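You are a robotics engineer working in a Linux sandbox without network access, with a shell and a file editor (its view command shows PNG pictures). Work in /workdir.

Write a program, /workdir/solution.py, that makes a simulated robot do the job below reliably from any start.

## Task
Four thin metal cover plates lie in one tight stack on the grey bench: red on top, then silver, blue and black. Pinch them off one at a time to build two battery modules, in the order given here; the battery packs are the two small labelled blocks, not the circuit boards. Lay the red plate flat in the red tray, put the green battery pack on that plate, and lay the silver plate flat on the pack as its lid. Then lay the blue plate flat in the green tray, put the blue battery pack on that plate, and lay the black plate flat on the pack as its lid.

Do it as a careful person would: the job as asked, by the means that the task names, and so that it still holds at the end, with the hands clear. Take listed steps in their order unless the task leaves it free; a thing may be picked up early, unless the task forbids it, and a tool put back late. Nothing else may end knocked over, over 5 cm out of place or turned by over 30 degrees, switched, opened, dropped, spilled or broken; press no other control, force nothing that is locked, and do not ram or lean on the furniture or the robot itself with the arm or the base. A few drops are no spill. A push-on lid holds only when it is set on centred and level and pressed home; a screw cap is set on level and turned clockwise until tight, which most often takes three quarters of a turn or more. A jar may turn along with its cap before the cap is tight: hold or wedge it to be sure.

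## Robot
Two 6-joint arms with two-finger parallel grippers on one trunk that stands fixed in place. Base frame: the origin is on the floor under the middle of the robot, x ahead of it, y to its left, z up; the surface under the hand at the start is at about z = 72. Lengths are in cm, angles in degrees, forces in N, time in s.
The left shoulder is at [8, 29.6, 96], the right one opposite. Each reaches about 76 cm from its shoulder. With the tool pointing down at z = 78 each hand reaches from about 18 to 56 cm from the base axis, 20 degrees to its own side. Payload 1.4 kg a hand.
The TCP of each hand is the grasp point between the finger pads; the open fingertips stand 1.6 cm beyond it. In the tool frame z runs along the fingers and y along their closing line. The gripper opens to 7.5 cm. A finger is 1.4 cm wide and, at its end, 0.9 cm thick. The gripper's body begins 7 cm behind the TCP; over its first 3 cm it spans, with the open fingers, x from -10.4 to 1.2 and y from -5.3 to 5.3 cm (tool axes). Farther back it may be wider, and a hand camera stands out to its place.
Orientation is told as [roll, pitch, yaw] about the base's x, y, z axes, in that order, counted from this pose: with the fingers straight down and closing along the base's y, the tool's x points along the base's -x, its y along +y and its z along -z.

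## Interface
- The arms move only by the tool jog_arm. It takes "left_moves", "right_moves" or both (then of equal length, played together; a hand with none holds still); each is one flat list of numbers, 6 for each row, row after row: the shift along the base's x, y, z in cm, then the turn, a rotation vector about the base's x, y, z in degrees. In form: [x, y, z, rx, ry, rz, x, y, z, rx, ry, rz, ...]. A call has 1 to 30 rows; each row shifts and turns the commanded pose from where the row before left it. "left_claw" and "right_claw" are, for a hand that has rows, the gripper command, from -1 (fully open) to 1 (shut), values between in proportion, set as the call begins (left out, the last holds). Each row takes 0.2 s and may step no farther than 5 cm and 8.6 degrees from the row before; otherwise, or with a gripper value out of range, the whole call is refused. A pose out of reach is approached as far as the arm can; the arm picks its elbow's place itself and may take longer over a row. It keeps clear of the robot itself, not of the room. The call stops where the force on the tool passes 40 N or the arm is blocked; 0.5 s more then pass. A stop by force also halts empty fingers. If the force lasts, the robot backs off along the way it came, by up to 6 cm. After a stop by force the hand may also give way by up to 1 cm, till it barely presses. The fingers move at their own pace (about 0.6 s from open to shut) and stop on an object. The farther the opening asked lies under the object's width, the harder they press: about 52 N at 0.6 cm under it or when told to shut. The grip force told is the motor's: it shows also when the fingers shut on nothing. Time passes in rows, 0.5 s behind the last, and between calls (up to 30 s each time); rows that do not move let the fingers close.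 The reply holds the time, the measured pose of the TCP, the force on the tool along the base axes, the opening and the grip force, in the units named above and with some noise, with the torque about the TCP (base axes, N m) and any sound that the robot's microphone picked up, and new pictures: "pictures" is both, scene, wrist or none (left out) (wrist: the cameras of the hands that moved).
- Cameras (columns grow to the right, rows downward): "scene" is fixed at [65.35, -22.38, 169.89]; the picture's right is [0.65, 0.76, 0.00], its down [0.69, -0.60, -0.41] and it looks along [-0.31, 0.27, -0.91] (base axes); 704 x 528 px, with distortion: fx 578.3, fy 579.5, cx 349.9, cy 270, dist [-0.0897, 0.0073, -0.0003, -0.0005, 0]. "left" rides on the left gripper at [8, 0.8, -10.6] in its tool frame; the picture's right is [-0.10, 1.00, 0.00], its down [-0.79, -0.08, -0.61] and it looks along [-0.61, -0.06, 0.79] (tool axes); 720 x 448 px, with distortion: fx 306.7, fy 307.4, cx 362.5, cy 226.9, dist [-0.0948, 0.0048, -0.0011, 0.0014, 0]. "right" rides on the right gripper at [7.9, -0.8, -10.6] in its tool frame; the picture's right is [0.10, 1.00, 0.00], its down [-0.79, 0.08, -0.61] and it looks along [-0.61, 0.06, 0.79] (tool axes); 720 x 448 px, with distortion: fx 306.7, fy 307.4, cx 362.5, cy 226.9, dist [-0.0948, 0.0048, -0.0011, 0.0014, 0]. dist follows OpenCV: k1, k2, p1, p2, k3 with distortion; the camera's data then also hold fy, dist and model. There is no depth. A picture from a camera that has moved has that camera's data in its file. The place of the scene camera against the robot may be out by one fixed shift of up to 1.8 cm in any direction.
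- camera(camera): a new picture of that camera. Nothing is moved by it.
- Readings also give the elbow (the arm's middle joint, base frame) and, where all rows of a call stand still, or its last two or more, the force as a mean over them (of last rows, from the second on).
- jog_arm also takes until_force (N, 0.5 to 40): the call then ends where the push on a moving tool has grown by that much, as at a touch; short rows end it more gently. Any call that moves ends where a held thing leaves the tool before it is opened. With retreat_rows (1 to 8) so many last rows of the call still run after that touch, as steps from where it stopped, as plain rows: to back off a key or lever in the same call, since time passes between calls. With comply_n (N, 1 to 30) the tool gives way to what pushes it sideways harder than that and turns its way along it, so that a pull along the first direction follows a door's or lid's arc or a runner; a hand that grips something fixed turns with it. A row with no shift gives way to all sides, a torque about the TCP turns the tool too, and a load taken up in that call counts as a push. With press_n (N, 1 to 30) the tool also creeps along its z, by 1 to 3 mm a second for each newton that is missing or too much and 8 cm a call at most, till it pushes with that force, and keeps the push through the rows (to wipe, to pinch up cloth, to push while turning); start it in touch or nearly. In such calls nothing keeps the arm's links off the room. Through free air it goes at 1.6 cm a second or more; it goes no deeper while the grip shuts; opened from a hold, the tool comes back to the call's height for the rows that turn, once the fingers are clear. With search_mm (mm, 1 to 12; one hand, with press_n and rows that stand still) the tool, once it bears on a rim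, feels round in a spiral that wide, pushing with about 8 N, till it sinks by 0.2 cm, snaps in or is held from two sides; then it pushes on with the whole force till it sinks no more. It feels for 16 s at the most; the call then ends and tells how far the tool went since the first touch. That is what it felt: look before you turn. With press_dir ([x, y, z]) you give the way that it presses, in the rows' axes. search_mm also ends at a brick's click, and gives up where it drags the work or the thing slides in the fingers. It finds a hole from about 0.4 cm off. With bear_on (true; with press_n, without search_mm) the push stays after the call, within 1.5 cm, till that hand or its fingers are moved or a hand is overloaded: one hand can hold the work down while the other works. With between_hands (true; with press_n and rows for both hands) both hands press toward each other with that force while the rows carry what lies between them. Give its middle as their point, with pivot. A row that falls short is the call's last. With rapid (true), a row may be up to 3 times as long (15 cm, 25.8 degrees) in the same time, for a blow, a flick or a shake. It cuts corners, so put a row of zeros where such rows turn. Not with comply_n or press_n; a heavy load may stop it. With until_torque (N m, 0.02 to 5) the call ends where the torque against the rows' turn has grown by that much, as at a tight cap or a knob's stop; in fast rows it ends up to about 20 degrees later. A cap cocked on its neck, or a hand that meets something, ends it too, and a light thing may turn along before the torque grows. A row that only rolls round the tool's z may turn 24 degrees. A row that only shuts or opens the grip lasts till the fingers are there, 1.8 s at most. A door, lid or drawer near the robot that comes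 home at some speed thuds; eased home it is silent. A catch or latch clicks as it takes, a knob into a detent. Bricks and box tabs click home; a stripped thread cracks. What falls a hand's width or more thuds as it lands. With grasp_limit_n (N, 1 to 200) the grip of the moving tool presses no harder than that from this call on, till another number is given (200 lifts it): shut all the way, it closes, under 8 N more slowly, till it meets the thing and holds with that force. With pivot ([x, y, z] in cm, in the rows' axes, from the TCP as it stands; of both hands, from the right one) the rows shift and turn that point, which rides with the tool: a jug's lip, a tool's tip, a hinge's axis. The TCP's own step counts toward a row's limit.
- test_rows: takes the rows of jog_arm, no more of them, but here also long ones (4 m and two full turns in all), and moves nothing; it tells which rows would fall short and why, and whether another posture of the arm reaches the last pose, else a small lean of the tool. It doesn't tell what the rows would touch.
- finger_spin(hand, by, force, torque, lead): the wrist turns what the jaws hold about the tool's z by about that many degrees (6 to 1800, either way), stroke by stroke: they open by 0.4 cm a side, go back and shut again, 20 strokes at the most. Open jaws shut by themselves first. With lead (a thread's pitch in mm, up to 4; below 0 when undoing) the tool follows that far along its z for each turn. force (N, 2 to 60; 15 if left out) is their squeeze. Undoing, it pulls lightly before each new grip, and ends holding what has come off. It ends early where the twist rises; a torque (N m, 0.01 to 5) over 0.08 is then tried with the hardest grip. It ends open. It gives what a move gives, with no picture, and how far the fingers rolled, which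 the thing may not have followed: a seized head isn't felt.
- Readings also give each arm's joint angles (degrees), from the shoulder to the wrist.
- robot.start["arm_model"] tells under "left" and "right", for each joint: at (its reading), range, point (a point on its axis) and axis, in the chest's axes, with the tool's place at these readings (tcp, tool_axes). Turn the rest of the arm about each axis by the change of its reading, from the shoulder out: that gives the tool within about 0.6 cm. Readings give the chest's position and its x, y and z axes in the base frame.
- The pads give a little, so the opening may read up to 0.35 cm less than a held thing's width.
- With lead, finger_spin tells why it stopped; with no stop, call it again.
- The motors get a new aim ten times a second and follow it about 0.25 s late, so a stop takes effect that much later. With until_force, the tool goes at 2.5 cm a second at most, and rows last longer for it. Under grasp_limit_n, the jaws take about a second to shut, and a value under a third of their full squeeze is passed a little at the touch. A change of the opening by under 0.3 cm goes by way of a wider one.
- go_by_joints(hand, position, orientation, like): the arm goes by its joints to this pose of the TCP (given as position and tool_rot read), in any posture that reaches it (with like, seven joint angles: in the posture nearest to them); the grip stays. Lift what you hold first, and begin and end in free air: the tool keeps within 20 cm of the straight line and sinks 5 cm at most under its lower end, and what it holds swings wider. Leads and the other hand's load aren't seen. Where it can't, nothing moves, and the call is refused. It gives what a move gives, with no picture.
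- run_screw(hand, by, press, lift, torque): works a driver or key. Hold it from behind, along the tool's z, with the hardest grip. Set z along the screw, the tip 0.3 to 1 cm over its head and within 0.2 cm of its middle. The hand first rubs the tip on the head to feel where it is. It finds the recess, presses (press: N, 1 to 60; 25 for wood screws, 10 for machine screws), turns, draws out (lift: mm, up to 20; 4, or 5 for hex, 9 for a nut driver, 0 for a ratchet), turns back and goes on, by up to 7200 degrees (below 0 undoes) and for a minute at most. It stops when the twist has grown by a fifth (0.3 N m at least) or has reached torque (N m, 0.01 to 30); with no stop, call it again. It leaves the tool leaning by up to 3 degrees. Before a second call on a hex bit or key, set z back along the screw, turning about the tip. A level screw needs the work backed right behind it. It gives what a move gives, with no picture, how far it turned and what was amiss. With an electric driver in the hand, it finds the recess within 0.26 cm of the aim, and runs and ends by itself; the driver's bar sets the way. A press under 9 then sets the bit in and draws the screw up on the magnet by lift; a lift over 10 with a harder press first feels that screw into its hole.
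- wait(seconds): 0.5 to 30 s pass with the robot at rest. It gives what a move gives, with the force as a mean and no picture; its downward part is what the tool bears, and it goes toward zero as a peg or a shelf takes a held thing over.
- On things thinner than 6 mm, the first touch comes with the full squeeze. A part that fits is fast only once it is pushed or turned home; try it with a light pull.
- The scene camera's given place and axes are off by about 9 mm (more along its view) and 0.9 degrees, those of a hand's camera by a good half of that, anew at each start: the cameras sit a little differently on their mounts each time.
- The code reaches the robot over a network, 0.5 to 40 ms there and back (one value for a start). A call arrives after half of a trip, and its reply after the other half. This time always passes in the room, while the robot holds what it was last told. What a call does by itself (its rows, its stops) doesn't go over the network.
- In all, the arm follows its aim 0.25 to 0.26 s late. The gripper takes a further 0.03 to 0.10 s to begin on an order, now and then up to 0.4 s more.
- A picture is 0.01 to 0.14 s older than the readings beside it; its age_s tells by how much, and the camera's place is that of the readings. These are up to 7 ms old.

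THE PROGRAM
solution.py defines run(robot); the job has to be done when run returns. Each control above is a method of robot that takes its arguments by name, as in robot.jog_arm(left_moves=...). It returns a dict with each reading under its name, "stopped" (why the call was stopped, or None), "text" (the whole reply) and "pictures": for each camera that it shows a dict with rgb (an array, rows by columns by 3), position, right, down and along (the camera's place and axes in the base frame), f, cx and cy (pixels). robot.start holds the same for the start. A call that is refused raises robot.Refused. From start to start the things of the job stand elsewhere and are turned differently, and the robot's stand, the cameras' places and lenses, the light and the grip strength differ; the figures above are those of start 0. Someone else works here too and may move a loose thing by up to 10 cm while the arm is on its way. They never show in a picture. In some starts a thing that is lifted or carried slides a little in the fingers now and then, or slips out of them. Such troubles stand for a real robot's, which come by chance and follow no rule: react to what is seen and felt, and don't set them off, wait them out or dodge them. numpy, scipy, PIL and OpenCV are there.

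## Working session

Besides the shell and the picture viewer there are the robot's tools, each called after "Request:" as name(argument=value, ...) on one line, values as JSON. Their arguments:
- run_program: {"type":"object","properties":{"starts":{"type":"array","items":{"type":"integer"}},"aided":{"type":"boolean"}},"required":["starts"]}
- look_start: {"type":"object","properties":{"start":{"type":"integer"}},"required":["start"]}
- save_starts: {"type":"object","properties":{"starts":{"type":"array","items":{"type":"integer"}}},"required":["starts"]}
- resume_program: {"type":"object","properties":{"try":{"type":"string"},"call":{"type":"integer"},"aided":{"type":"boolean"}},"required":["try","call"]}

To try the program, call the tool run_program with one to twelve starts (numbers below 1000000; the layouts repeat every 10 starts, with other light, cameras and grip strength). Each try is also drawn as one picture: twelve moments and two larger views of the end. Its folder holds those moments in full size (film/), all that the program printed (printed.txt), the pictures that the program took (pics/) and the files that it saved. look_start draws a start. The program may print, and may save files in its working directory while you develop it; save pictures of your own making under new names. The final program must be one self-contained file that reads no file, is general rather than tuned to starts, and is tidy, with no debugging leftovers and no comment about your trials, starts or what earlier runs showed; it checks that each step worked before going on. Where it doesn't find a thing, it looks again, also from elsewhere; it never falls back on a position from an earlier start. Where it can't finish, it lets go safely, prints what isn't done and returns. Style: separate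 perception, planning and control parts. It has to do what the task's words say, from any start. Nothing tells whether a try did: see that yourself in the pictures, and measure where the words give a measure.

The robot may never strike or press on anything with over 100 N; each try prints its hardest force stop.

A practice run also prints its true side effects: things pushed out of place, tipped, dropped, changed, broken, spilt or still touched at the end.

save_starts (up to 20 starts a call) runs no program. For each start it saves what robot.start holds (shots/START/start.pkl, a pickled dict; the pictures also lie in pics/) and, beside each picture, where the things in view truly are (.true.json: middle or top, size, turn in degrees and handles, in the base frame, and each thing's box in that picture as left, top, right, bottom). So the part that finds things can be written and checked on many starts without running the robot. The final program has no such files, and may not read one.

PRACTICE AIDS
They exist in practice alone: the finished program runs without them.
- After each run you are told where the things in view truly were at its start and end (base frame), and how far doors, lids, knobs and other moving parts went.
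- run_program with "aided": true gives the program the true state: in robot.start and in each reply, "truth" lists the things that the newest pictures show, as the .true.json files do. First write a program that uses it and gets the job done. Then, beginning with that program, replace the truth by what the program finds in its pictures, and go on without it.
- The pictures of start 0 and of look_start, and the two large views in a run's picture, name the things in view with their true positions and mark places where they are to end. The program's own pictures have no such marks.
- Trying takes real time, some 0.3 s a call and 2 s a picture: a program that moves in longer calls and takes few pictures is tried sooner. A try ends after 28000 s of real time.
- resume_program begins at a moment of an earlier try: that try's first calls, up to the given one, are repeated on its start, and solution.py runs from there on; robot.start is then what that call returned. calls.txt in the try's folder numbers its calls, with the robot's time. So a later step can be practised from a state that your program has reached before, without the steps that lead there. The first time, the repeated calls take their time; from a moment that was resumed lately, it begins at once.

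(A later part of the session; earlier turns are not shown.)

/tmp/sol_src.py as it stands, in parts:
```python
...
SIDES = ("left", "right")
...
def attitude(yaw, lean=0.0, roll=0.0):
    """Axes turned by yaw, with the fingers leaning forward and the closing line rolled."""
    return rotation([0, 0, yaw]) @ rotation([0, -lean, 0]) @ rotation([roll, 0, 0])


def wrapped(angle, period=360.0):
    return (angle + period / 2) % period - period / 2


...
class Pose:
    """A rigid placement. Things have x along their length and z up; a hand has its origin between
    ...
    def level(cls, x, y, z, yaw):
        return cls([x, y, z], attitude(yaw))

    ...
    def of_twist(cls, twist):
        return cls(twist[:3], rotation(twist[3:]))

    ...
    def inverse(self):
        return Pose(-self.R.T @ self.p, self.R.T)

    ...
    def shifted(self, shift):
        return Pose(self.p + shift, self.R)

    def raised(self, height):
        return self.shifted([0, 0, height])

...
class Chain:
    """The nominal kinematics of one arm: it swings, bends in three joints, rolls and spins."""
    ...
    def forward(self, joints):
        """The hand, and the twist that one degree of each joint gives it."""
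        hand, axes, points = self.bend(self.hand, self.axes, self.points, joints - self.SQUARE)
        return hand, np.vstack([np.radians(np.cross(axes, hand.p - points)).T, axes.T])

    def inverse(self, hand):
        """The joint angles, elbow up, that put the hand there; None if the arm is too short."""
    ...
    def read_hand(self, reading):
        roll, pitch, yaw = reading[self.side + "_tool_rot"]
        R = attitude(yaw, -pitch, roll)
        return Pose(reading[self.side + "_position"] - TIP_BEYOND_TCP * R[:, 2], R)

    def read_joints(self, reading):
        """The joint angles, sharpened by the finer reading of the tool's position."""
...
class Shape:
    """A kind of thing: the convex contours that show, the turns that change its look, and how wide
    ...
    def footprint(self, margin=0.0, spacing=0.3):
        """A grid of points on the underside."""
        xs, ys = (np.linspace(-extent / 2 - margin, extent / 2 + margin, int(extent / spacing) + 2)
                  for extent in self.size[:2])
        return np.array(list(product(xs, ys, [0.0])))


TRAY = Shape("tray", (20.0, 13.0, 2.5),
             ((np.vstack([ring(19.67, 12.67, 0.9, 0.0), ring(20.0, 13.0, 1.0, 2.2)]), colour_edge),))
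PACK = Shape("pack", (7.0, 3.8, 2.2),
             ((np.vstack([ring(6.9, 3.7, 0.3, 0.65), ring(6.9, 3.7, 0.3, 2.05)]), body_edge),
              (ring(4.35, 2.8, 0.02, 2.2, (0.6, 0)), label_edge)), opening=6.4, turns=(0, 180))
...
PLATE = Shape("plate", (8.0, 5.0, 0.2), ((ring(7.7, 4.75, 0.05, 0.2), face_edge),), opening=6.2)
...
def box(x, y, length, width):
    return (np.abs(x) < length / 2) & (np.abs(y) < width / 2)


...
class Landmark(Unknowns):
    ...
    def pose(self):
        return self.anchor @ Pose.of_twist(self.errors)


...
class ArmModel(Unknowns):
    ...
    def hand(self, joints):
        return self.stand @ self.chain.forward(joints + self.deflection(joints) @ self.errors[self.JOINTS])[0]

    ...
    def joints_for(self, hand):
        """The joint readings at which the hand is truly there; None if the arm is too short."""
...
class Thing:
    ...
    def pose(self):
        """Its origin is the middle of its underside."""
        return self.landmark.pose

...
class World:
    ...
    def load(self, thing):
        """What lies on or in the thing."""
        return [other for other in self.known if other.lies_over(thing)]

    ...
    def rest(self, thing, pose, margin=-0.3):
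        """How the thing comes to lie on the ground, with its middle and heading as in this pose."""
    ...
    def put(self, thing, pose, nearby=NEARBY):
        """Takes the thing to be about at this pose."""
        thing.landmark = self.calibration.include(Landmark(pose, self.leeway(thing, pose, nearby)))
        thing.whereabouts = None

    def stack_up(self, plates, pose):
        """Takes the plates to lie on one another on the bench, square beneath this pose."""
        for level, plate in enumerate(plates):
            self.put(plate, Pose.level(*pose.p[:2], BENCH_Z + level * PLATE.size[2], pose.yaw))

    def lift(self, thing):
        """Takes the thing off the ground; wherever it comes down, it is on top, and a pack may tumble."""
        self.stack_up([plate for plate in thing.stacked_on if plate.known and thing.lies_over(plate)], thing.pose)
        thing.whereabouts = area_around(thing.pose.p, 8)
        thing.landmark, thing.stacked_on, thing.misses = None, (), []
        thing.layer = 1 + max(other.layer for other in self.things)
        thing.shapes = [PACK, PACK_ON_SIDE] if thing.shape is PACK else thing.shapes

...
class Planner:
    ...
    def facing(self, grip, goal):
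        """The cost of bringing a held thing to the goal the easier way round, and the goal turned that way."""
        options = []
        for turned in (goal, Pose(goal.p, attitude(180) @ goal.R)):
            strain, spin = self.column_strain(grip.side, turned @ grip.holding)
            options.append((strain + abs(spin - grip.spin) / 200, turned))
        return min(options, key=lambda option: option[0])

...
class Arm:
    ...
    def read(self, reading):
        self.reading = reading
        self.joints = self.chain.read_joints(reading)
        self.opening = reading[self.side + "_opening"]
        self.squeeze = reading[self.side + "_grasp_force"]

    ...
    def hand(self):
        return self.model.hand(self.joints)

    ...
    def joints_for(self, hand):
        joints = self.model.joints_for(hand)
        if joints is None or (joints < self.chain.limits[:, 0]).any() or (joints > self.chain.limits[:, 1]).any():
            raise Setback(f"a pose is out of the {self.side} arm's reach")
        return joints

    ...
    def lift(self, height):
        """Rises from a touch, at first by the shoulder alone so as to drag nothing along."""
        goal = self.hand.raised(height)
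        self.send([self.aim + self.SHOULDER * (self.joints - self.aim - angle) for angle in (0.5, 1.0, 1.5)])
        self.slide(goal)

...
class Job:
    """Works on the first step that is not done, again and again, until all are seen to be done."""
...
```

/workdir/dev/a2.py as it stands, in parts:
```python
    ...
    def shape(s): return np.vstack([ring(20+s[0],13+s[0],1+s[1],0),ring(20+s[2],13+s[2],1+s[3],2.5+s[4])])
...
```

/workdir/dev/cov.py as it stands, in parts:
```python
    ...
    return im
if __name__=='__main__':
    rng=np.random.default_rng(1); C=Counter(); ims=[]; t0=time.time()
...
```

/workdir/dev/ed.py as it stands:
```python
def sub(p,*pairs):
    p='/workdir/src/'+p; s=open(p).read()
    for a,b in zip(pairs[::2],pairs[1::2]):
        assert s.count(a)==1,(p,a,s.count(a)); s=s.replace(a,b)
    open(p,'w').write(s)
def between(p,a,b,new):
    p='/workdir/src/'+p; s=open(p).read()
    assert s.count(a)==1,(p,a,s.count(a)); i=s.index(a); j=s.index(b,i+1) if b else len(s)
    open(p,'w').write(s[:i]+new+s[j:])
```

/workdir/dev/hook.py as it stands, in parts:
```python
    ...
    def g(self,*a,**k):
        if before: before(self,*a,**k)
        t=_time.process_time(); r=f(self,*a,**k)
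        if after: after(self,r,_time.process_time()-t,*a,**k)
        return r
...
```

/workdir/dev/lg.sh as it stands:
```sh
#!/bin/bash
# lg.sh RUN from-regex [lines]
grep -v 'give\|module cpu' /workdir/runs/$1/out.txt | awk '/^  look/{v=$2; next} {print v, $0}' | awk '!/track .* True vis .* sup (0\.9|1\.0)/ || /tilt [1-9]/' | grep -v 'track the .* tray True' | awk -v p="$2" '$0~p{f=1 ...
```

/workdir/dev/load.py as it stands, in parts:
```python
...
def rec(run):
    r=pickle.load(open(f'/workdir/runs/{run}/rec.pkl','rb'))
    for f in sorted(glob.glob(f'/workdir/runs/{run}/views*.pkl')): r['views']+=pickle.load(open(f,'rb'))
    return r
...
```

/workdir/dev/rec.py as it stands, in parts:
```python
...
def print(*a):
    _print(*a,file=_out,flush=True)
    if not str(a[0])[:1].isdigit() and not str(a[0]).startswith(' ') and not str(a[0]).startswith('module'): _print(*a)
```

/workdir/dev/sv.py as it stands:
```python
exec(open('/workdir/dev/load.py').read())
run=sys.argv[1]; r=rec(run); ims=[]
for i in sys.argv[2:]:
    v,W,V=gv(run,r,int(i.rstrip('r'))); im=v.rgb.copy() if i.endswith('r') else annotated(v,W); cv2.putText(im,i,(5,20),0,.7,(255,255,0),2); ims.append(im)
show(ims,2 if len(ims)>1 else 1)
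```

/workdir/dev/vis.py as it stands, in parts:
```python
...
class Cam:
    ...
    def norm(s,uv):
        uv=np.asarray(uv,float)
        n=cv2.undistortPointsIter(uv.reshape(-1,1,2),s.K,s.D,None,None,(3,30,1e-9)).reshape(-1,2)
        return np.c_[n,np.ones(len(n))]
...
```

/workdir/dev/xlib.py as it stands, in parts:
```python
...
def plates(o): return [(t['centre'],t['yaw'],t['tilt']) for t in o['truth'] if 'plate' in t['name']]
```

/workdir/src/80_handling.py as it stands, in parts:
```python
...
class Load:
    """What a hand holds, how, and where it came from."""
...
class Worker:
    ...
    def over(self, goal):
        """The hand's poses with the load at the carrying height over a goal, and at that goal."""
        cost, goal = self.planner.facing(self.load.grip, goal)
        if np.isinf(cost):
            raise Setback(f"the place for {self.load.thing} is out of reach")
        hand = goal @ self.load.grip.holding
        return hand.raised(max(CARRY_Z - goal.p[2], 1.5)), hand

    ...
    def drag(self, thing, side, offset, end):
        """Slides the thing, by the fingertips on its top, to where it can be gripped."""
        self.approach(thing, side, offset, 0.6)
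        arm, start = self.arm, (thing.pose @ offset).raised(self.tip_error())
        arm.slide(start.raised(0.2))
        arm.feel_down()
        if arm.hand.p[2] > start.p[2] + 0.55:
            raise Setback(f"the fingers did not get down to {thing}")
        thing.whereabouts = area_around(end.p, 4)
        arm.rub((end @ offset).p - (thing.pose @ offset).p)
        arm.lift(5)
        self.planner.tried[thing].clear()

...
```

View /workdir/pics/a.png

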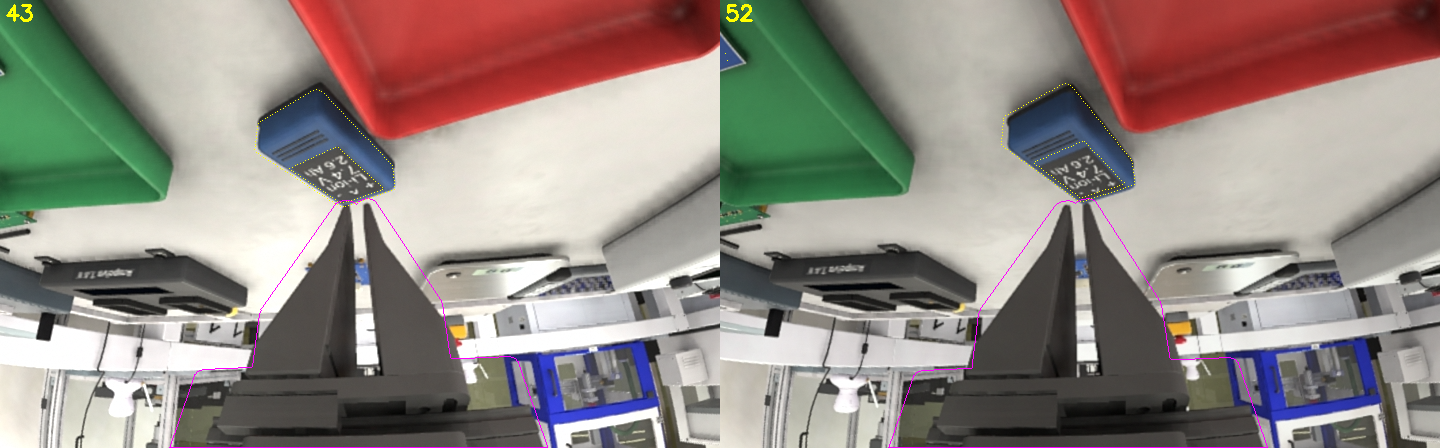

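```bash
cd /workdir; grep -v 'module cpu\|tray True' runs/044_start256/out.txt | awk '/TAKE the green pack/{f=1} f' | head -16 | cut -c1-160; grep -A8 'TAKE the blue pack' runs/044_start256/out.txt | grep -v 'tray True'| head -20 | cut -c1-160; echo; for r in runs/04[014]_start*; do echo -n "${r#runs/} "; grep -h 'felt\|clasp' $r/out.txt | awk '/felt/{printf "%s ", $2} /clasp/{gsub(/[\[\]]/," "); printf "c%s ", $7}'; echo; done
```

```text
 TAKE the green pack n68 t142 left deep risk 0.0 strain 0.0 [  0.    0.    0.6   0.    0.  180. ]
  look v18 left n71 t146 cpu 0.1
    track the green pack True vis 1.00 sup 0.99 sur 1 err [ 0.39 -0.07 -0.  ] yaw -0 tilt 0/0
  look v19 left n73 t148 cpu 0.1
    track the green pack True vis 1.00 sup 0.99 sur 2 err [ 0.4  -0.17 -0.  ] yaw -0 tilt 0/0
    give 0.05
  look v20 left n81 t158 cpu 0.1
    track the green pack True vis 1.00 sup 0.99 sur 0 err [ 0.41 -0.19 -0.  ] yaw -0 tilt 0/0
  clasp True n83 t162 [-0.24 -0.04 -0.49 -0.01  0.43  0.02] 3.72 34.2
  look v21 left n87 t170 cpu 0.2
    track the red plate True vis 0.53 sup 1.00 sur 0 err [ 0.04 -0.2  -0.01] yaw -0 tilt 0/0
    give 0.02
  let go n91 t177 [-0.17 -0.05 -0.07 -0.24  0.39 -0.  ]
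  look v22 left n96 t182 cpu 0.3
    track the green pack True vis 1.00 sup 0.88 sur 0 err [ 0.12 -0.04 -0.  ] yaw -1 tilt 0/0
  RESULT the green pack [ 0.19  0.01  0.   -0.01 -0.02 -0.26]
 TAKE the blue pack n173 t306 left deep risk 3.2 strain 0.3 [  0.48   0.     1.05  -6.83 -30.96  -1.89]
  look v37 left n176 t312 cpu 0.0
    track the blue pack True vis 1.00 sup 0.97 sur 1 err [ 0.1  -0.53 -0.  ] yaw -0 tilt 0/0
  look v38 left n178 t314 cpu 0.1
    track the blue pack True vis 1.00 sup 0.94 sur 5 err [ 0.09 -0.63 -0.  ] yaw -1 tilt 0/0
  clasp True n180 t318 [ 0.01 -0.02 -0.37 -0.09  0.13 -0.  ] 3.7 35.1
   STOP 183 stopped in row 11 (left hand): the held thing left the tool; the commanded pose is now the measured one
the left arm stopped: stopped in row 11 (left hand): the held thing left the tool; the commanded pose is now the measured one
  let go n183 t325 [  6.23   5.12   3.79   1.78 -30.47  11.47]
--
 TAKE the blue pack n246 t526 left deep risk 4.7 strain 0.0 [  1.98   0.     1.05  -6.83 -30.96  -1.89]
  look v54 left n249 t532 cpu 0.1
    track the blue pack False vis 1.00 sup 0.84 sur 27 err [-0.46 -0.46 -0.02] yaw 0 tilt 0/0
    seek the blue pack  True cpu 1.9 merit 0.98 vis 1.00 at [57.37  2.38 72.  ] err [ 0.03 -0.43  0.  ] yaw -1 tilt 0/0
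  look v55 left n251 t536 cpu 0.1
    track the blue pack True vis 1.00 sup 0.89 sur 2 err [ 0.01 -0.4  -0.  ] yaw -0 tilt 0/0
  clasp True n253 t540 [-0.18 -0.04 -0.21 -0.11 -0.19 -0.17] 3.72 35.3
  look v56 left n257 t548 cpu 0.3
    track the blue plate True vis 0.63 sup 0.83 sur 2 err [-0.34 -0.44  0.02] yaw -0 tilt 0/0

040_start220 0.02 -0.05 c-0.92 -0.19 -0.22 -0.19 c-0.8 c-0.13 -0.15 
040_start221 -0.40 c-0.03 -0.39 -0.41 c0.1 -0.48 
040_start222 -0.13 c-0.05 -0.14 -0.18 c0.05 -0.24 
040_start223 -0.58 c-0.24 -0.54 -0.53 c-0.07 -0.64 
040_start224 -0.33 c-0.04 -0.30 -0.34 c-0.16 -0.41 
040_start225 -0.02 c-0.4 -0.05 -0.08 c-0.58 -0.17 
040_start226 0.19 c-0.29 c-0.28 0.13 0.10 c0.04 0.12 
040_start227 -0.13 c-0.22 -0.13 -0.21 c-0.14 -0.24 -0.20 
040_start228 0.04 c0.11 0.05 0.07 c0.14 0.09 
040_start229 0.18 c-0.2 0.17 0.18 0.13 c-0.39 0.11 
041_start230 -0.43 c0.12 c0.06 -0.46 -0.44 c0.17 -0.53 -0.53 
041_start231 0.00 c-0.28 -0.02 -0.06 c-0.2 -0.12 
041_start232 -0.22 -0.24 c0.14 -0.35 -0.34 c0.31 c0.49 c-0.37 -0.25 
041_start233 -0.25 -0.36 c0.11 c0.14 -0.45 c0.06 -0.45 c0.29 -0.46 
041_start234 -0.39 -0.41 c-0.23 -0.38 -0.38 c-0.22 -0.43 
041_start235 -0.30 c-0.14 c0.16 -0.27 -0.29 c-0.06 -0.28 
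041_start236 -0.22 c-0.1 -0.19 -0.17 c0.03 -0.15 
041_start237 -0.16 c0.45 c0.45 -0.19 -0.22 -0.27 c0.37 -0.25 
041_start238 -0.17 c0.2 -0.21 -0.25 c0.27 -0.23 
041_start239 -0.24 c-0.41 -0.23 -0.28 c-0.24 -0.34 
044_start241 -0.05 c-0.4 -0.03 c-0.58 -0.47 c-0.66 c-0.57 -0.32 -0.33 -0.12 c-0.36 -0.20 
044_start250 -0.23 c-0.07 -0.30 -0.29 -0.31 c-0.12 -0.31 
044_start251 -0.03 c-0.02 0.03 -0.05 c-0.12 -0.14 
044_start252 0.25 c-0.26 0.19 0.16 c-0.12 0.07 
044_start253 -0.11 c0.01 -0.15 -0.18 c-0.25 c-0.18 -0.06 
044_start254 -0.37 c0.1 -0.37 -0.40 c-0. -0.34 c-0.43 -0.40 c-0.43 -0.43 
044_start255 -0.23 c0.02 -0.26 -0.29 c0.04 -0.31 
044_start256 0.11 c-0.49 0.10 0.11 c-0.37 c-0.21 0.11 
044_start257 -0.49 c-0.42 c-0.93 -0.48 -0.50 -0.47 c-0.91 -0.43 -0.42 
044_start258 -0.00 c0.02 -0.15 -0.16 c0.15 -0.10 
```

```bash
cd /workdir; dev/lg.sh 044_start241 'STOP' 62
```

```text
v27    STOP 131 stopped in row 15 (right hand): the held thing left the tool; the commanded pose is now the measured one
v27 the right arm stopped: stopped in row 15 (right hand): the held thing left the tool; the commanded pose is now the measured one
v27   let go n131 t234 [   0.44    4.24    3.96   -0.14   -0.39 -179.3 ]
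v27  FIND the silver plate n132 [28.72 47.72 -4.96 14.04]
v27     track the green tray False  err [ 6.3  -2.19  0.06] yaw 0 tilt 0/0
v27     seek the green tray  False cpu 0.2 merit 0.05 vis 0.70 at [42.95 -6.02 72.  ] 
v28     seek the silver plate  True cpu 0.8 merit 0.92 vis 0.76 at [39.27  3.5  72.4 ] err [0.88 0.2  0.  ] yaw 0 tilt 0/0
v28     track the green tray False  err [ 6.3  -2.19  0.06] yaw 0 tilt 0/0
v28     seek the green tray  True cpu 0.3 merit 0.85 vis 0.85 at [ 37.4  -10.47  72.  ] err [0.8  0.03 0.05] yaw 0 tilt 0/0
v29     track the green pack True vis 0.28 sup 0.80 sur 1 err [ 0.76  0.24 -0.01] yaw 0 tilt 0/0
v29     track the red plate None  err [ 0.79  0.14 -0.01] yaw 0 tilt 0/0
v30   dragplan the silver plate   cpu 0.4 None
v30 ASIDE the green pack False
v31   spare cpu 0.4 [33. 18. 72.  0.  0. 90.]
v31  TAKE the green pack n142 t260 left deep risk 0.0 strain 0.0 [  0.    0.    0.6   0.    0.  180. ]
v33     track the green pack True vis 1.00 sup 0.89 sur 1 err [ 0.76  0.25 -0.01] yaw 0 tilt 0/0
v33   clasp True n149 t274 [ 0.08  0.13 -0.58 -0.32 -0.1  -0.28] 3.72 29.9
v33   let go n157 t288 [-1.54  0.72  0.97  1.07  4.06  0.27]
v34     track the green pack False vis 0.88 sup 0.52 sur 13 err [ 0.52  1.74 -1.3 ] yaw 12 tilt 0/24
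v34     seek the green pack  False cpu 10.7 merit 0.37 vis 0.69 at [31.87 15.51 72.  ] 
v34     track the green pack False vis 0.99 sup 0.31 sur 5 err [ 0.52  1.74 -1.3 ] yaw 12 tilt 0/24
v34 the green pack is not to be seen where it was
v34  FIND the green pack n162 [22.72 44.72  8.54 30.54]
v34     track the red tray False vis 0.79 sup 0.05 sur 0 err [ 0.37 -2.97  0.06] yaw 9 tilt 0/0
v34     seek the red tray  True cpu 0.3 merit 0.73 vis 0.57 at [34.71  8.32 72.  ] err [0.73 0.32 0.05] yaw 1 tilt 0/0
v35     seek the green pack  True cpu 5.8 merit 0.85 vis 0.75 at [33.61 17.54 73.5 ] err [0.53 0.17 0.11] yaw 1 tilt 25/24
v36     track the green pack True vis 1.00 sup 0.97 sur 1 err [0.58 0.18 0.1 ] yaw 1 tilt 25/24
v37   dragplan the silver plate   cpu 0.4 None
v37   dragplan the red plate away  cpu 0.7 ('left', array([  0.14,   1.16,   0.2 ,  -0.04,   0.07, -79.59]))
v37 DRAG the red plate n169 [34.43  8.65 72.38] tilt 0 to [29.73 10.36 72.4 ]
v39  FIND the red plate n179 [25.73 33.73  6.36 14.36]
v40     seek the red plate  True cpu 0.7 merit 1.00 vis 1.00 at [30.07  9.94 72.4 ] err [ 0.67  0.15 -0.  ] yaw 0 tilt 0/0
v41     track the green pack True vis 0.62 sup 0.81 sur 1 err [0.56 0.14 0.08] yaw 1 tilt 24/24
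v41 ASIDE the silver plate False
v42   spare cpu 2.9 [51. 15. 72.  0.  0. 90.]
v42  TAKE the silver plate n186 t355 left shallow risk 2.2 strain 0.0 [  0.    0.    0.1   0.    0.  180. ]
v45   felt -0.47 deeper 0.00 [ 0.    0.   -0.47 -0.08  0.   -0.  ]
v45     shut [ 0.01 -0.03 -0.04] 4.92 14.8
v45   pinch True n205 t388 [ 0.01 -0.03 -0.04 -0.48  0.03 -0.18] 4.92 14.8
v45   let go n215 t404 [ 0.2   0.22 -0.05 -0.14  0.05 -0.37]
v46   RESULT the silver plate [-0.27 -0.12  0.   -0.01 -0.   -0.48]
v47  TAKE the green pack n223 t415 left deep risk 0.0 strain 0.0 [  0.    0.    0.6   0.    0.  180. ]
v48     track the green pack True vis 1.00 sup 1.00 sur 5 err [0.57 0.2  0.01] yaw 1 tilt 24/24
v49     track the green pack True vis 1.00 sup 0.98 sur 3 err [ 0.58  0.21 -0.04] yaw 1 tilt 24/24
v49   clasp True n230 t428 [-0.18  0.04 -0.66 -0.39 -0.12 -0.28] 3.76 29.6
v49    STOP 232 stopped in row 11 (left hand): the held thing left the tool; the commanded pose is now the measured one
v49 the left arm stopped: stopped in row 11 (left hand): the held thing left the tool; the commanded pose is now the measured one
v49   let go n232 t432 [ -2.64 -17.02   6.03  -3.83 -23.36 -11.84]
v49  FIND the green pack n233 [24.48 43.48  8.13 27.13]
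v50     seek the green pack  True cpu 1.4 merit 1.00 vis 1.00 at [33.7  19.61 72.  ] err [ 0.5  0.2 -0. ] yaw 0 tilt 0/0
v52     track the red plate True vis 1.00 sup 0.74 sur 2 err [ 0.68  0.33 -0.01] yaw 0 tilt 0/0
v52  TAKE the green pack n242 t452 left deep risk 0.0 strain 0.0 [0.  0.  0.6 0.  0.  0. ]
v54   clasp True n249 t462 [ 0.05  0.18 -0.57  0.31 -0.08  0.14] 3.73 30.3
v55   let go n259 t484 [ 0.06 -0.04 -0.02 -0.28 -0.07  0.02]
v56   RESULT the green pack [   0.13    0.06    0.      0.06   -0.02 -179.67]
v57  TAKE the silver plate n267 t494 left shallow risk 0.6 strain 0.0 [  0.    0.    0.1   0.    0.  180. ]
v60   felt -0.32 deeper 0.00 [-0.    0.   -0.32  0.24 -0.    0.  ]
v60     shut [-0.03 -0.02 -0.07] 4.92 14.5
v60   pinch True n288 t528 [-0.03 -0.02 -0.07 -0.1  -0.09 -0.12] 4.92 14.5
v60    STOP 290 stopped in row 9 (left hand): the held thing left the tool; the commanded pose is now the measured one
v60 the left arm stopped: stopped in row 9 (left hand): the held thing left the tool; the commanded pose is now the measured one
v60   let go n290 t531 [-8.79 19.44  3.03 -0.24  0.02 10.25]
```

```bash
cd /workdir; cat > /tmp/a.py <<'EOF'
exec(open('/workdir/dev/load.py').read())
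run='044_start241'; r=rec(run)
ch=Chain(r['start'],'left')
V=r['views'][33]; h0=Pose.of_twist(V['hand']); off=h0@ch.forward(V['joints'])[0].inverse
for k in range(144,163):
    name,kw,o=r['log'][k]
    if 'left_position' not in o: continue
    j=ch.read_joints(o); h=off@ch.forward(j)[0]; print(k+1,name,len(kw.get('left_moves',[]))//6,h.p,'yaw %.0f'%h.yaw,o['left_contact_force'],o['left_opening'],[(t['centre'],t['yaw']) for t in o.get('truth',[]) if 'red' in t['name']])
EOF
python /tmp/a.py; python dev/sv.py 044_start241 33 34; cat dev/s4.py
```

```text
146 jog_arm 6 [33.89  4.88 75.36] yaw -92 [0.4, -0.4, 0.5] 6.4 [([33.6, 4.8, 73.2], -2.0)]
148 jog_arm 10 [33.83  4.94 72.59] yaw -92 [-1.1, 1.4, 0.5] 6.4 [([33.6, 4.8, 73.2], -2.0)]
149 jog_arm 1 [33.87  4.89 72.6 ] yaw -92 [-0.5, -0.5, 1.0] 3.72 [([33.6, 4.8, 73.2], -2.0)]
150 jog_arm 3 [33.89  4.9  72.63] yaw -92 [0.0, 0.1, -1.7] 3.72 [([33.6, 4.8, 73.2], -2.0)]
151 jog_arm 8 [33.93  4.89 75.99] yaw -92 [0.1, -0.9, -2.9] 3.72 [([33.6, 4.8, 73.2], -2.0)]
152 jog_arm 10 [32.69 17.72 76.49] yaw -91 [-0.7, -1.0, -1.7] 3.72 [([34.4, 8.9, 73.2], -13.0)]
153 jog_arm 11 [33.19 17.79 74.98] yaw -91 [-2.9, 1.2, 18.4] 3.73 [([34.4, 8.9, 73.3], -13.0)]
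154 jog_arm 7 [33.21 18.6  73.99] yaw -90 [0.2, 1.7, 18.2] 3.77 [([34.4, 8.9, 73.3], -13.0)]
155 jog_arm 2 [33.1  19.64 73.07] yaw -90 [1.5, 2.2, 13.2] 3.73 [([34.4, 8.9, 73.2], -13.0)]
156 jog_arm 2 [33.06 19.63 72.97] yaw -90 [0.0, 3.9, 18.8] 3.73 [([34.4, 8.9, 73.3], -13.0)]
157 jog_arm 2 [33.12 19.6  73.09] yaw -90 [5.1, 1.3, 6.2] 3.73 [([34.4, 8.8, 73.2], -13.0)]
158 jog_arm 1 [33.41 19.34 73.11] yaw -90 [3.2, 2.3, 6.7] 5.01 [([34.0, 8.6, 73.2], -13.0)]
159 jog_arm 3 [33.16 18.45 73.04] yaw -90 [2.6, 0.5, -1.9] 5.02 [([34.0, 8.0, 73.2], -11.0)]
160 jog_arm 10 [33.62 19.18 77.48] yaw -90 [0.8, 0.6, -1.7] 5.02 [([34.0, 8.0, 73.2], -11.0)]
161 jog_arm 1 [33.69 19.15 77.62] yaw -90 [-0.1, 0.5, -1.4] 7.5 [([34.0, 8.0, 73.2], -11.0)]
163 jog_arm 14 [37.07 12.36 84.89] yaw -30 [-5.1, 1.9, -1.4] 7.5 [([34.0, 8.0, 73.2], -11.0)]
exec(open('/workdir/dev/load.py').read())
# when does the mover act? jumps in the true poses between views
for run in sys.argv[1:]:
    run=os.path.basename(run)
    try: r=rec(run)
    except Exception: continue
    last={}; out=[]
    for i,V in enumerate(r['views']):
        for t in V.get('truth') or []:
            if 'centre' not in t or not any(k in t['name'] for k in ('tray','pack')): continue
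            c=np.array(t['centre']); k=t['name']
            if k in last and 'tray' in k and np.linalg.norm(c-last[k])>1.2: out.append('v%d %s %s %.1f'%(i,V['cam'],k,np.linalg.norm(c-last[k])))
            last[k]=c
    if out: print(run,out[:6])
```

View /workdir/pics/a.png

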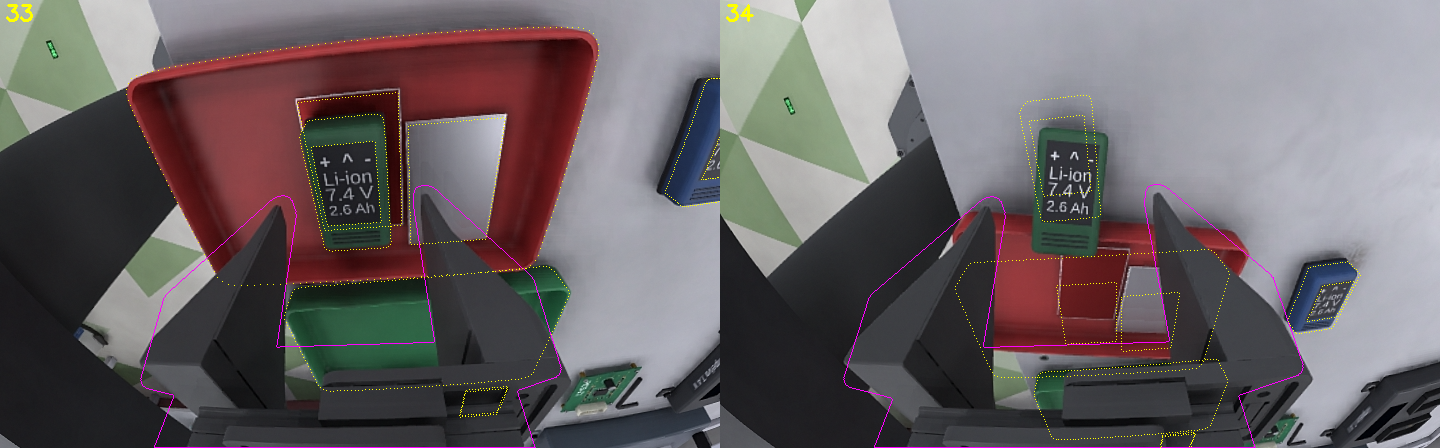

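```bash
cd /workdir; cat > dev/s6.py <<'EOF'
exec(open('/workdir/dev/load.py').read())
# jumps of the trays between calls, with the hand's move in that call
for run in sys.argv[1:]:
    run=os.path.basename(run)
    try: r=pickle.load(open(f'/workdir/runs/{run}/rec.pkl','rb'))
    except Exception: continue
    last={}; prev=None
    for k,(name,kw,o) in enumerate(r['log']):
        side='left' if 'left_moves' in kw else 'right' if 'right_moves' in kw else None
        for t in o.get('truth') or []:
            if 'centre' not in t or 'tray' not in t['name']: continue
            c=np.array(t['centre']); n=t['name']
            if n in last and np.linalg.norm(c-last[n][0])>0.9:
                print(run,'n%d(from %d)'%(k+1,last[n][2]+1),n[:5],last[n][0][:2],'shift',(c-last[n][0])[:2],'turn %.0f'%wrapped(t['yaw']-last[n][1],180),side,prev and side and (np.round(prev[side+'_position']),np.round(o[side+'_position'],1),o[side+'_opening']))
            last[n]=c,t['yaw'],k
        if 'left_position' in o: prev=o
EOF
python dev/s6.py runs/04[0-4]_start* runs/03[5-9]_start* | sed 's/array//g'
```

```text
041_start232 n27(from 26) green [ 47. -13.] shift [ 9.7 -0.6] turn 0 right (([ 48., -17.,  83.]), ([ 48.8, -27.1,  79.5]), 7.48)
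044_start241 n71(from 70) green [ 42. -13.] shift [-5.4  2.5] turn 0 right (([33.,  5., 79.]), ([ 28.9, -48.5,  91.8]), 7.5)
044_start241 n152(from 151) red r [33.6  4.8] shift [0.8 4.1] turn -11 left (([33.,  4., 78.]), ([32.6, 17. , 78.5]), 3.72)
036_start203 n467(from 466) red r [32.7 10.1] shift [-0.3  1. ] turn 5 left (([37., -3., 77.]), ([36. ,  2.1, 75.9]), 0.57)
036_start214 n247(from 246) red r [36.2  6.5] shift [-1.4  3.5] turn -6 left (([29., 10., 76.]), ([28.3, 15.1, 76.1]), 0.6)
036_start214 n281(from 280) red r [34.7 10. ] shift [-0.9  1. ] turn -1 left (([29., 13., 75.]), ([27.7, 19.2, 76.2]), 0.52)
036_start214 n514(from 513) green [ 42.1 -13.1] shift [1.1 2.3] turn -2 left (([39., -9., 78.]), ([34.8, 45.6, 90.1]), 4.99)
```

```bash
cd /workdir; cat > /tmp/a.py <<'EOF'
exec(open('/workdir/dev/load.py').read())
run='044_start241'; r=rec(run)
ch=Chain(r['start'],'left')
V=r['views'][33]; h0=Pose.of_twist(V['hand']); off=h0@ch.forward(V['joints'])[0].inverse
for k in range(147,158):
    name,kw,o=r['log'][k]
    if 'left_position' not in o: continue
    j=ch.read_joints(o); h=off@ch.forward(j)[0]; print(k+1,h.p,[(t['centre'],t['yaw'],t['tilt']) for t in o.get('truth',[]) if 'pack' in t['name'] and t['centre'][0]<45])
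rows=np.reshape(r['log'][151][1]['left_moves'],(-1,6)); print(np.cumsum(rows,0))
EOF
python /tmp/a.py
```

```text
148 [33.83  4.94 72.59] [([33.0, 4.7, 73.7], -2.0, 0)]
149 [33.87  4.89 72.6 ] [([33.0, 4.7, 73.7], -2.0, 0)]
150 [33.89  4.9  72.63] [([33.0, 4.6, 73.7], -2.0, 0)]
151 [33.93  4.89 75.99] [([33.1, 4.6, 77.0], -2.0, 0)]
152 [32.69 17.72 76.49] [([32.4, 15.2, 75.6], -1.0, 22)]
153 [33.19 17.79 74.98] [([32.9, 14.8, 75.6], -1.0, 4)]
154 [33.21 18.6  73.99] [([33.0, 15.8, 75.8], -1.0, 23)]
155 [33.1  19.64 73.07] [([33.0, 17.1, 75.3], 0.0, 31)]
156 [33.06 19.63 72.97] [([33.0, 17.1, 75.3], 0.0, 32)]
157 [33.12 19.6  73.09] [([33.0, 17.1, 75.3], -1.0, 32)]
158 [33.41 19.34 73.11] [([33.1, 17.8, 74.6], -13.0, 27)]
[[-0.3   0.62 -0.76  0.67  0.58  0.21]
 [-0.91  1.37 -0.75  0.64  0.55  0.33]
 [-1.83  2.61 -0.73  0.61  0.48  0.4 ]
 [-2.86  4.33 -0.7   0.58  0.37  0.5 ]
 [-3.56  6.73 -0.66  0.58  0.18  0.89]
 [-3.02  9.63 -0.61  0.66 -0.08  1.35]
 [-1.94 11.79 -0.57  0.72 -0.25  1.7 ]
 [-1.12 13.13 -0.54  0.76 -0.35  1.92]
 [-0.86 13.62 -0.52  0.82 -0.33  2.  ]
 [-0.86 13.62 -0.52  0.82 -0.33  2.  ]]
```

```bash
cd /workdir; cat > dev/s7.py <<'EOF'
exec(open('/workdir/dev/load.py').read())
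# slides of held things between calls
n_hold=0
for run in sys.argv[1:]:
    run=os.path.basename(run)
    try: r=pickle.load(open(f'/workdir/runs/{run}/rec.pkl','rb'))
    except Exception: continue
    ch={s:Chain(r['start'],s) for s in SIDES}; last=None
    for k,(name,kw,o) in enumerate(r['log']):
        side='left' if 'left_moves' in kw else 'right' if 'right_moves' in kw else None
        if not side: continue
        if not(o[side+'_grasp_force']>4 and o[side+'_opening']>1.5): last=None; continue
        h=ch[side].read_hand(o); key='pack' if o[side+'_opening']<4.3 else 'plate'
        c=[t for t in o.get('truth') or [] if key in t['name'] and 'yaw' in t]
        if not c: continue
        t=min(c,key=lambda t:np.linalg.norm((t['centre']-h.p)*[1,1,2]))
        if np.linalg.norm(t['centre']-h.p)>5: continue
        loc=h.inverse@np.array(t['centre'])
        if last is None: n_hold+=1
        if last is not None and (abs(loc[2]-last[0][2])>0.55 or abs(t['tilt']-last[1])>6):
            print(run,'n%d'%(k+1),key,len(kw[side+'_moves'])//6,'d',loc-last[0],'tilt',last[1],t['tilt'],'z',t['centre'][2],'hand move',h.p-last[2], 'sq %.0f'%o[side+'_grasp_force'])
        last=loc,t['tilt'],h.p
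print(n_hold)
EOF
python dev/s7.py runs/04[0-4]_start* | cut -c1-170
```

```text
040_start221 n193 pack 18 d [-0.63  0.3  -0.6 ] tilt 1 1 z 76.6 hand move [-11.85 -19.21   0.6 ] sq 31
040_start223 n55 plate 8 d [0.04 0.26 0.65] tilt 0 0 z 76.3 hand move [-0.5  -0.1   3.16] sq 11
040_start223 n59 plate 23 d [-0.14  0.44 -0.77] tilt 0 0 z 76.4 hand move [-10.13  31.86  -0.8 ] sq 12
040_start223 n135 plate 25 d [-0.2   0.49 -0.86] tilt 0 0 z 76.4 hand move [-10.43  32.31   0.58] sq 11
040_start227 n180 pack 22 d [ 1.07 -0.5  -0.64] tilt 1 1 z 77.4 hand move [ -9.62 -33.03   0.75] sq 29
040_start228 n63 plate 18 d [-0.75  0.59 -0.67] tilt 0 1 z 76.2 hand move [-10.41  34.21   0.68] sq 16
040_start228 n133 plate 20 d [-0.77  0.52 -0.65] tilt 0 0 z 76.5 hand move [-11.07  34.34   0.86] sq 15
040_start229 n240 pack 23 d [ 0.12 -0.3  -0.43] tilt 1 8 z 76.5 hand move [-23.54 -28.1    0.42] sq 57
041_start233 n101 plate 20 d [ 0.45 -0.38 -0.6 ] tilt 0 1 z 76.5 hand move [-12.56  33.68   0.42] sq 20
041_start233 n200 plate 8 d [0.18 0.03 0.63] tilt 0 0 z 76.6 hand move [-0.17 -0.46  3.66] sq 19
041_start234 n165 plate 29 d [-1.52 -0.61 -0.56] tilt 0 1 z 75.9 hand move [-8.61 38.26  0.11] sq 16
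041_start235 n75 plate 12 d [ 0.39  0.06 -0.56] tilt 23 0 z 76.2 hand move [-12.17  18.23  -1.03] sq 34
041_start237 n256 pack 25 d [ 0.86 -0.66 -0.71] tilt 1 1 z 76.8 hand move [ -9.82 -34.12   0.64] sq 29
041_start238 n136 plate 20 d [-0.87  0.55 -0.56] tilt 0 0 z 76.5 hand move [-10.4   33.99   0.78] sq 15
041_start239 n205 pack 19 d [-0.02 -0.28 -0.45] tilt 1 13 z 76.8 hand move [-24.38 -27.68   1.  ] sq 45
044_start241 n152 pack 10 d [ 2.27 -0.02 -1.71] tilt 0 22 z 75.6 hand move [-0.52 12.89  0.27] sq 30
044_start241 n153 pack 11 d [0.44 0.05 1.54] tilt 22 4 z 75.6 hand move [ 0.49  0.02 -1.51] sq 30
044_start241 n154 pack 7 d [-0.28  0.02  1.28] tilt 4 23 z 75.8 hand move [ 0.07  0.78 -1.  ] sq 31
044_start241 n155 pack 2 d [-0.33  0.04  0.46] tilt 23 31 z 75.3 hand move [-0.06  1.04 -0.94] sq 30
044_start253 n56 plate 24 d [-0.04  0.4  -0.83] tilt 0 1 z 76.5 hand move [-10.03  31.81   1.05] sq 19
044_start253 n128 plate 25 d [-0.08  0.4  -0.78] tilt 0 1 z 76.4 hand move [-10.56  32.2    0.9 ] sq 16
044_start253 n184 plate 8 d [ 0.22  0.15 -0.51] tilt 22 1 z 76.5 hand move [-7.97 10.8  -0.55] sq 34
044_start257 n106 plate 12 d [-0.42  0.5  -0.06] tilt 16 1 z 76.8 hand move [-6.61 19.3  -0.41] sq 35
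044_start257 n276 pack 22 d [ 1.07 -0.47 -0.62] tilt 1 1 z 76.9 hand move [ -9.42 -33.2   -0.57] sq 35
044_start258 n54 plate 25 d [-1.07  0.19 -0.71] tilt 0 1 z 76.0 hand move [-10.17  34.54   0.42] sq 20
215
```

```bash
cd /workdir; ls dev; python - <<'EOF'
exec(open('dev/ed.py').read())
sub('80_handling.py',"if arm.hand.p[2] > start.p[2] + 0.55:","if arm.hand.p[2] > start.p[2] + 0.55 + np.sin(np.radians(start.tilt)):")
EOF
cat > dev/lay.py <<'EOF'
exec(open('/workdir/dev/load.py').read())
import time
# planner on random layouts with a worker that never fails
st=rec('044_start250')['start']
class FakeRobot: start=st; Refused=KeyError
def layout(rng):
    dx,dy=rng.choice([0,0,5]),rng.choice([0,5])
    fixed=[(Pose.level(58+dx,-27+dy,72,-86),(9,7)),(Pose.level(69+dx,-52+dy,72,0),(26,24)),(Pose.level(69+dx,45+dy,72,0),(16,28)),(Pose.level(65.5+dx,-31+dy,72,0),(4,9))]
    out={}; placed=list(fixed)
    def free(p,size,gap):
        pts=p@Shape('x',(*size[:2],1),()).footprint(gap,0.7)
        return pts[:,0].min()>21 and not any(box(*(q.inverse@pts)[:,:2].T,*s[:2]).any() for q,s in placed)
    def place(name,shape,f,gap):
        for _ in range(500):
            p=f()
            if free(p,shape.size,gap): out[name]=p; placed.append((p,shape.size)); return
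        raise ValueError
    U=rng.uniform
    def moved(p): 
        if rng.random()<0.25: a=U(0,360); p=p.shifted(attitude(a)@[U(3,10),0,0])
        return p
    place('stack',PLATE,lambda:moved(Pose.level(44+dx,-27+dy,72,-90)),1.5)
    place('green',TRAY,lambda:moved(Pose.level(42+dx,-13+dy,72,0) if rng.random()<.5 else Pose.level(U(36,50),U(-14,-4),72,U(-180,180))),1.0)
    place('red',TRAY,lambda:moved(Pose.level(U(31,50),U(0,18),72,U(-180,180))),1.0)
    for n in ('pg','pb'): place(n,PACK,lambda:moved(Pose.level(U(27,62+dx),U(3,37),72,U(-180,180))),1.2)
    return out,fixed
def trial(seed):
    rng=np.random.default_rng(seed)
    try: L,fixed=layout(rng)
    except ValueError: return None
    J=Job(FakeRobot); W=J.world; P=J.planner; K=J.worker; log=[]
    W.put(W.trays['red'],L['red']); W.put(W.trays['green'],L['green']); W.put(W.packs['green'],L['pg']); W.put(W.packs['blue'],L['pb'])
    W.stack_up(list(W.plates.values()),L['stack']); J.uncalibrated=[]
    W.clutter=lambda v:(lambda pts:pts[:,0].min()<23 or any(box(*(q.inverse@pts)[:,:2].T,*s).any() for q,s in fixed))
    K.survey=lambda:None; K.recover=lambda:None; K.park=lambda:None; J.begin=lambda:None; J.confirm=lambda t:True
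    def take(t,g):
        K.arm=K.arms[g.side]; K.arm.joints_for(t.pose@g.closing); K.load=Load(t,g,t.pose); W.lift(t); log.append('%s%s:%s r%.1f s%.1f'%(t.colour[:3],t.shape.name[1],g.side[0],g.risk,g.strain))
    def set_down(goal):
        a,h=K.over(goal); K.arm.joints_for(a); K.arm.joints_for(h.raised(4.5)); t=K.load.thing; W.put(t,W.rest(t,goal)); K.load=None
    def drag(t,side,off,end): W.put(t,end); log.append('DRAG %s'%t); 
    def preview(under,off,g): K.arms[g.side].joints_for((P.facing(g,under.pose@off)[1]@g.holding).raised(4.5)); return True
    K.take,K.set_down,K.drag,K.preview,K.carry=take,set_down,drag,preview,lambda u,o:None
    import io,contextlib
    b=io.StringIO(); t0=time.process_time()
    with contextlib.redirect_stdout(b): J.run()
    return seed,len(log),time.process_time()-t0,Counter(b.getvalue().splitlines()),log,{k:np.round([*p.p[:2],p.yaw]).astype(int).tolist() for k,p in L.items()}
if __name__=='__main__':
    from multiprocessing import Pool
    cv2.setNumThreads(1)
    res=[x for x in Pool(os.cpu_count()).map(trial,range(int(sys.argv[1]),int(sys.argv[2])),1) if x]
    pickle.dump(res,open('/tmp/lay.pkl','wb'))
    print(len(res),'moves',sorted(Counter(x[1] for x in res).items()),'cpu',np.percentile([x[2] for x in res],[50,90,100]))
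    for x in res:
        if x[3]: print(x[0],x[1],dict(x[3]),x[5])
EOF
nproc; OMP_NUM_THREADS=1 OPENBLAS_NUM_THREADS=1 timeout 550 python dev/lay.py 0 60 | cut -c1-420
```

```text
D.pkl
E.pkl
a1.py
a2.py
a3.py
a4.py
a5.py
a6.py
a7.py
b1.py
b2.py
b3.py
b4.py
base.py
c1.py
c2.py
c3.py
c4.py
c5.py
cov.py
d1.py
drop.py
e1.py
e2.py
e3.py
e4.py
e5.py
e6.py
e7.py
e8.py
ed.py
fric.py
hook.py
i1.py
kin.py
lg.sh
load.py
m1.py
m2.py
m3.py
m4.py
mv.py
near.py
p1.py
p2.py
peek.py
pp.py
q1.py
q2.py
q3.py
q4.py
r1.py
r2.py
rec.py
rim.py
rp.py
s1.py
s2.py
s3.py
s4.py
s5.py
s6.py
s7.py
short.py
sil.py
sv.py
t1.py
t2.py
t3.py
t4.py
t5.py
t6.py
t7.py
vis.py
wb.py
xlib.py
2
```

```bash
cd /workdir; python - <<'EOF'
s=open('dev/lay.py').read()
i=s.index("if __name__=='__main__':")
s=s[:i]+'''if __name__=='__main__':
    cv2.setNumThreads(1)
    for seed in (map(int,sys.argv[1].split(',')) if len(sys.argv)==2 else range(*map(int,sys.argv[1:]))):
        x=trial(seed)
        if x: print(x[0],x[1],'cpu %.0f'%x[2],dict(x[3]),(x[5],x[4]) if x[3] or x[1]>7 else '',flush=True)
'''
open('dev/lay.py','w').write(s)
EOF
pkill -f lay.py; export OMP_NUM_THREADS=1 OPENBLAS_NUM_THREADS=1; (timeout 240 python dev/lay.py 0 200 2 > /tmp/l0.txt 2>&1 &  timeout 240 python dev/lay.py 1 200 2 > /tmp/l1.txt 2>&1; wait); cat /tmp/l0.txt /tmp/l1.txt | cut -c1-520
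```

```text
0 9 cpu 42 {} ({'stack': [49, -22, -90], 'green': [47, -8, 0], 'red': [47, 11, -28], 'pg': [53, 24, -42], 'pb': [66, 26, 54]}, ['redl:r r0.6 s0.0', 'redl:l r0.6 s0.0', 'grea:l r0.0 s0.1', 'sill:r r0.6 s0.0', 'sill:l r0.6 s0.0', 'blul:r r0.6 s0.0', 'DRAG the blue pack', 'blua:l r1.4 s0.0', 'blal:r r0.6 s0.0'])
2 8 cpu 22 {} ({'stack': [49, -27, -90], 'green': [42, -6, 82], 'red': [42, 17, -164], 'pg': [60, 7, 168], 'pb': [49, 38, -93]}, ['redl:r r0.6 s0.0', 'redl:l r0.6 s0.0', 'grea:l r2.4 s0.0', 'sill:r r0.6 s0.0', 'sill:l r0.6 s0.0', 'blul:r r0.6 s0.0', 'blua:l r0.2 s0.1', 'blal:r r0.6 s0.0'])
4 7 cpu 32 {} 
6 8 cpu 23 {} ({'stack': [44, -22, -90], 'green': [42, -8, 0], 'red': [39, 16, -17], 'pg': [61, 12, 142], 'pb': [38, 33, -156]}, ['redl:r r0.6 s0.0', 'redl:l r2.2 s0.0', 'grea:l r1.4 s0.6', 'sill:r r0.6 s0.0', 'sill:l r2.2 s0.0', 'blul:r r0.6 s0.0', 'blua:l r0.6 s0.0', 'blal:r r0.6 s0.0'])
8 6 cpu 8 {} 
10 9 cpu 37 {} ({'stack': [51, -26, -90], 'green': [38, -7, 123], 'red': [49, 15, -58], 'pg': [57, 27, 156], 'pb': [66, 21, -64]}, ['redl:r r0.6 s0.0', 'redl:l r0.6 s0.0', 'grea:l r0.6 s0.0', 'sill:r r0.6 s0.0', 'sill:l r0.6 s0.0', 'blul:r r0.6 s0.0', 'DRAG the blue pack', 'blua:l r0.9 s0.4', 'blal:r r0.6 s0.0'])
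12 6 cpu 7 {} 
14 6 cpu 8 {} 
16 6 cpu 6 {} 
18 8 cpu 24 {} ({'stack': [49, -27, -90], 'green': [54, -14, 0], 'red': [40, 18, -9], 'pg': [63, 26, 161], 'pb': [54, 8, 152]}, ['redl:r r0.6 s0.0', 'redl:l r0.6 s0.1', 'grea:l r1.4 s0.1', 'sill:r r0.6 s0.0', 'sill:l r0.6 s0.1', 'blul:r r0.6 s0.0', 'blua:r r7.7 s1.2', 'blal:r r0.6 s0.0'])
20 6 cpu 8 {} 
1 6 cpu 9 {} 
3 6 cpu 10 {} 
5 6 cpu 9 {} 
```

```bash
cd /workdir; python - <<'EOF'
s=open('dev/lay.py').read()
s=s.replace("    with contextlib.redirect_stdout(b): J.run()\n","""    import signal
    def alarm(*a): raise RuntimeError('slow')
    signal.signal(signal.SIGALRM,alarm); signal.alarm(100)
    with contextlib.redirect_stdout(b): J.run()
    signal.alarm(0)
""").replace("x[3] or x[1]>7","x[3] or x[1]>9")
open('dev/lay.py','w').write(s)
EOF
export OMP_NUM_THREADS=1 OPENBLAS_NUM_THREADS=1; (timeout 540 python dev/lay.py 22 200 2 > /tmp/l0.txt 2>&1 &  timeout 540 python dev/lay.py 7 200 2 > /tmp/l1.txt 2>&1; wait); cat /tmp/l0.txt /tmp/l1.txt | awk '/\{\} $/{printf "%s:%s/%s ",$1,$2,$4; next} {print "\n" $0}' | cut -c1-620
```

```text
22:9/59 24:6/8 26:8/31 28:6/13 30:8/25 32:8/30 34:7/16 36:8/38 38:6/14 40:6/9 
42 0 cpu 84 {'there is no spare place for the red plate': 3, 'The job cannot go on: slow.': 1, 'Not done: the red plate on the red tray.': 1, 'Not done: the green pack on the red plate.': 1, 'Not done: the silver plate on the green pack.': 1, 'Not done: the blue plate on the green tray.': 1, 'Not done: the blue pack on the blue plate.': 1, 'Not done: the black plate on the blue pack.': 1} ({'stack': [44, -22, -90], 'green': [42, -8, 0], 'red': [43, 14, -52], 'pg': [58, 29, -110], 'pb': [29, 8, 66]}, [])
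44:7/23 46:8/48 48:8/39 50:8/37 
7 2 cpu 98 {'The job cannot go on: slow.': 1, 'Not done: the green pack on the red plate.': 1, 'Not done: the silver plate on the green pack.': 1, 'Not done: the blue plate on the green tray.': 1, 'Not done: the blue pack on the blue plate.': 1, 'Not done: the black plate on the blue pack.': 1} ({'stack': [49, -22, -90], 'green': [47, -8, 0], 'red': [42, 18, 105], 'pg': [67, 10, -122], 'pb': [29, 4, 5]}, ['redl:r r0.6 s0.0', 'redl:l r0.6 s0.0'])
9:8/24 11:6/17 13:6/9 15:8/30 17:8/25 19:7/24 21:8/23 23:7/48 25:6/13 27:8/35 
29 2 cpu 76 {'The job cannot go on: slow.': 1, 'Not done: the green pack on the red plate.': 1, 'Not done: the silver plate on the green pack.': 1, 'Not done: the blue plate on the green tray.': 1, 'Not done: the blue pack on the blue plate.': 1, 'Not done: the black plate on the blue pack.': 1} ({'stack': [49, -27, -90], 'green': [40, -13, -173], 'red': [43, 18, 130], 'pg': [67, 6, -30], 'pb': [50, 28, 120]}, ['redl:r r0.6 s0.0', 'redl:l r0.6 s0.0'])
```

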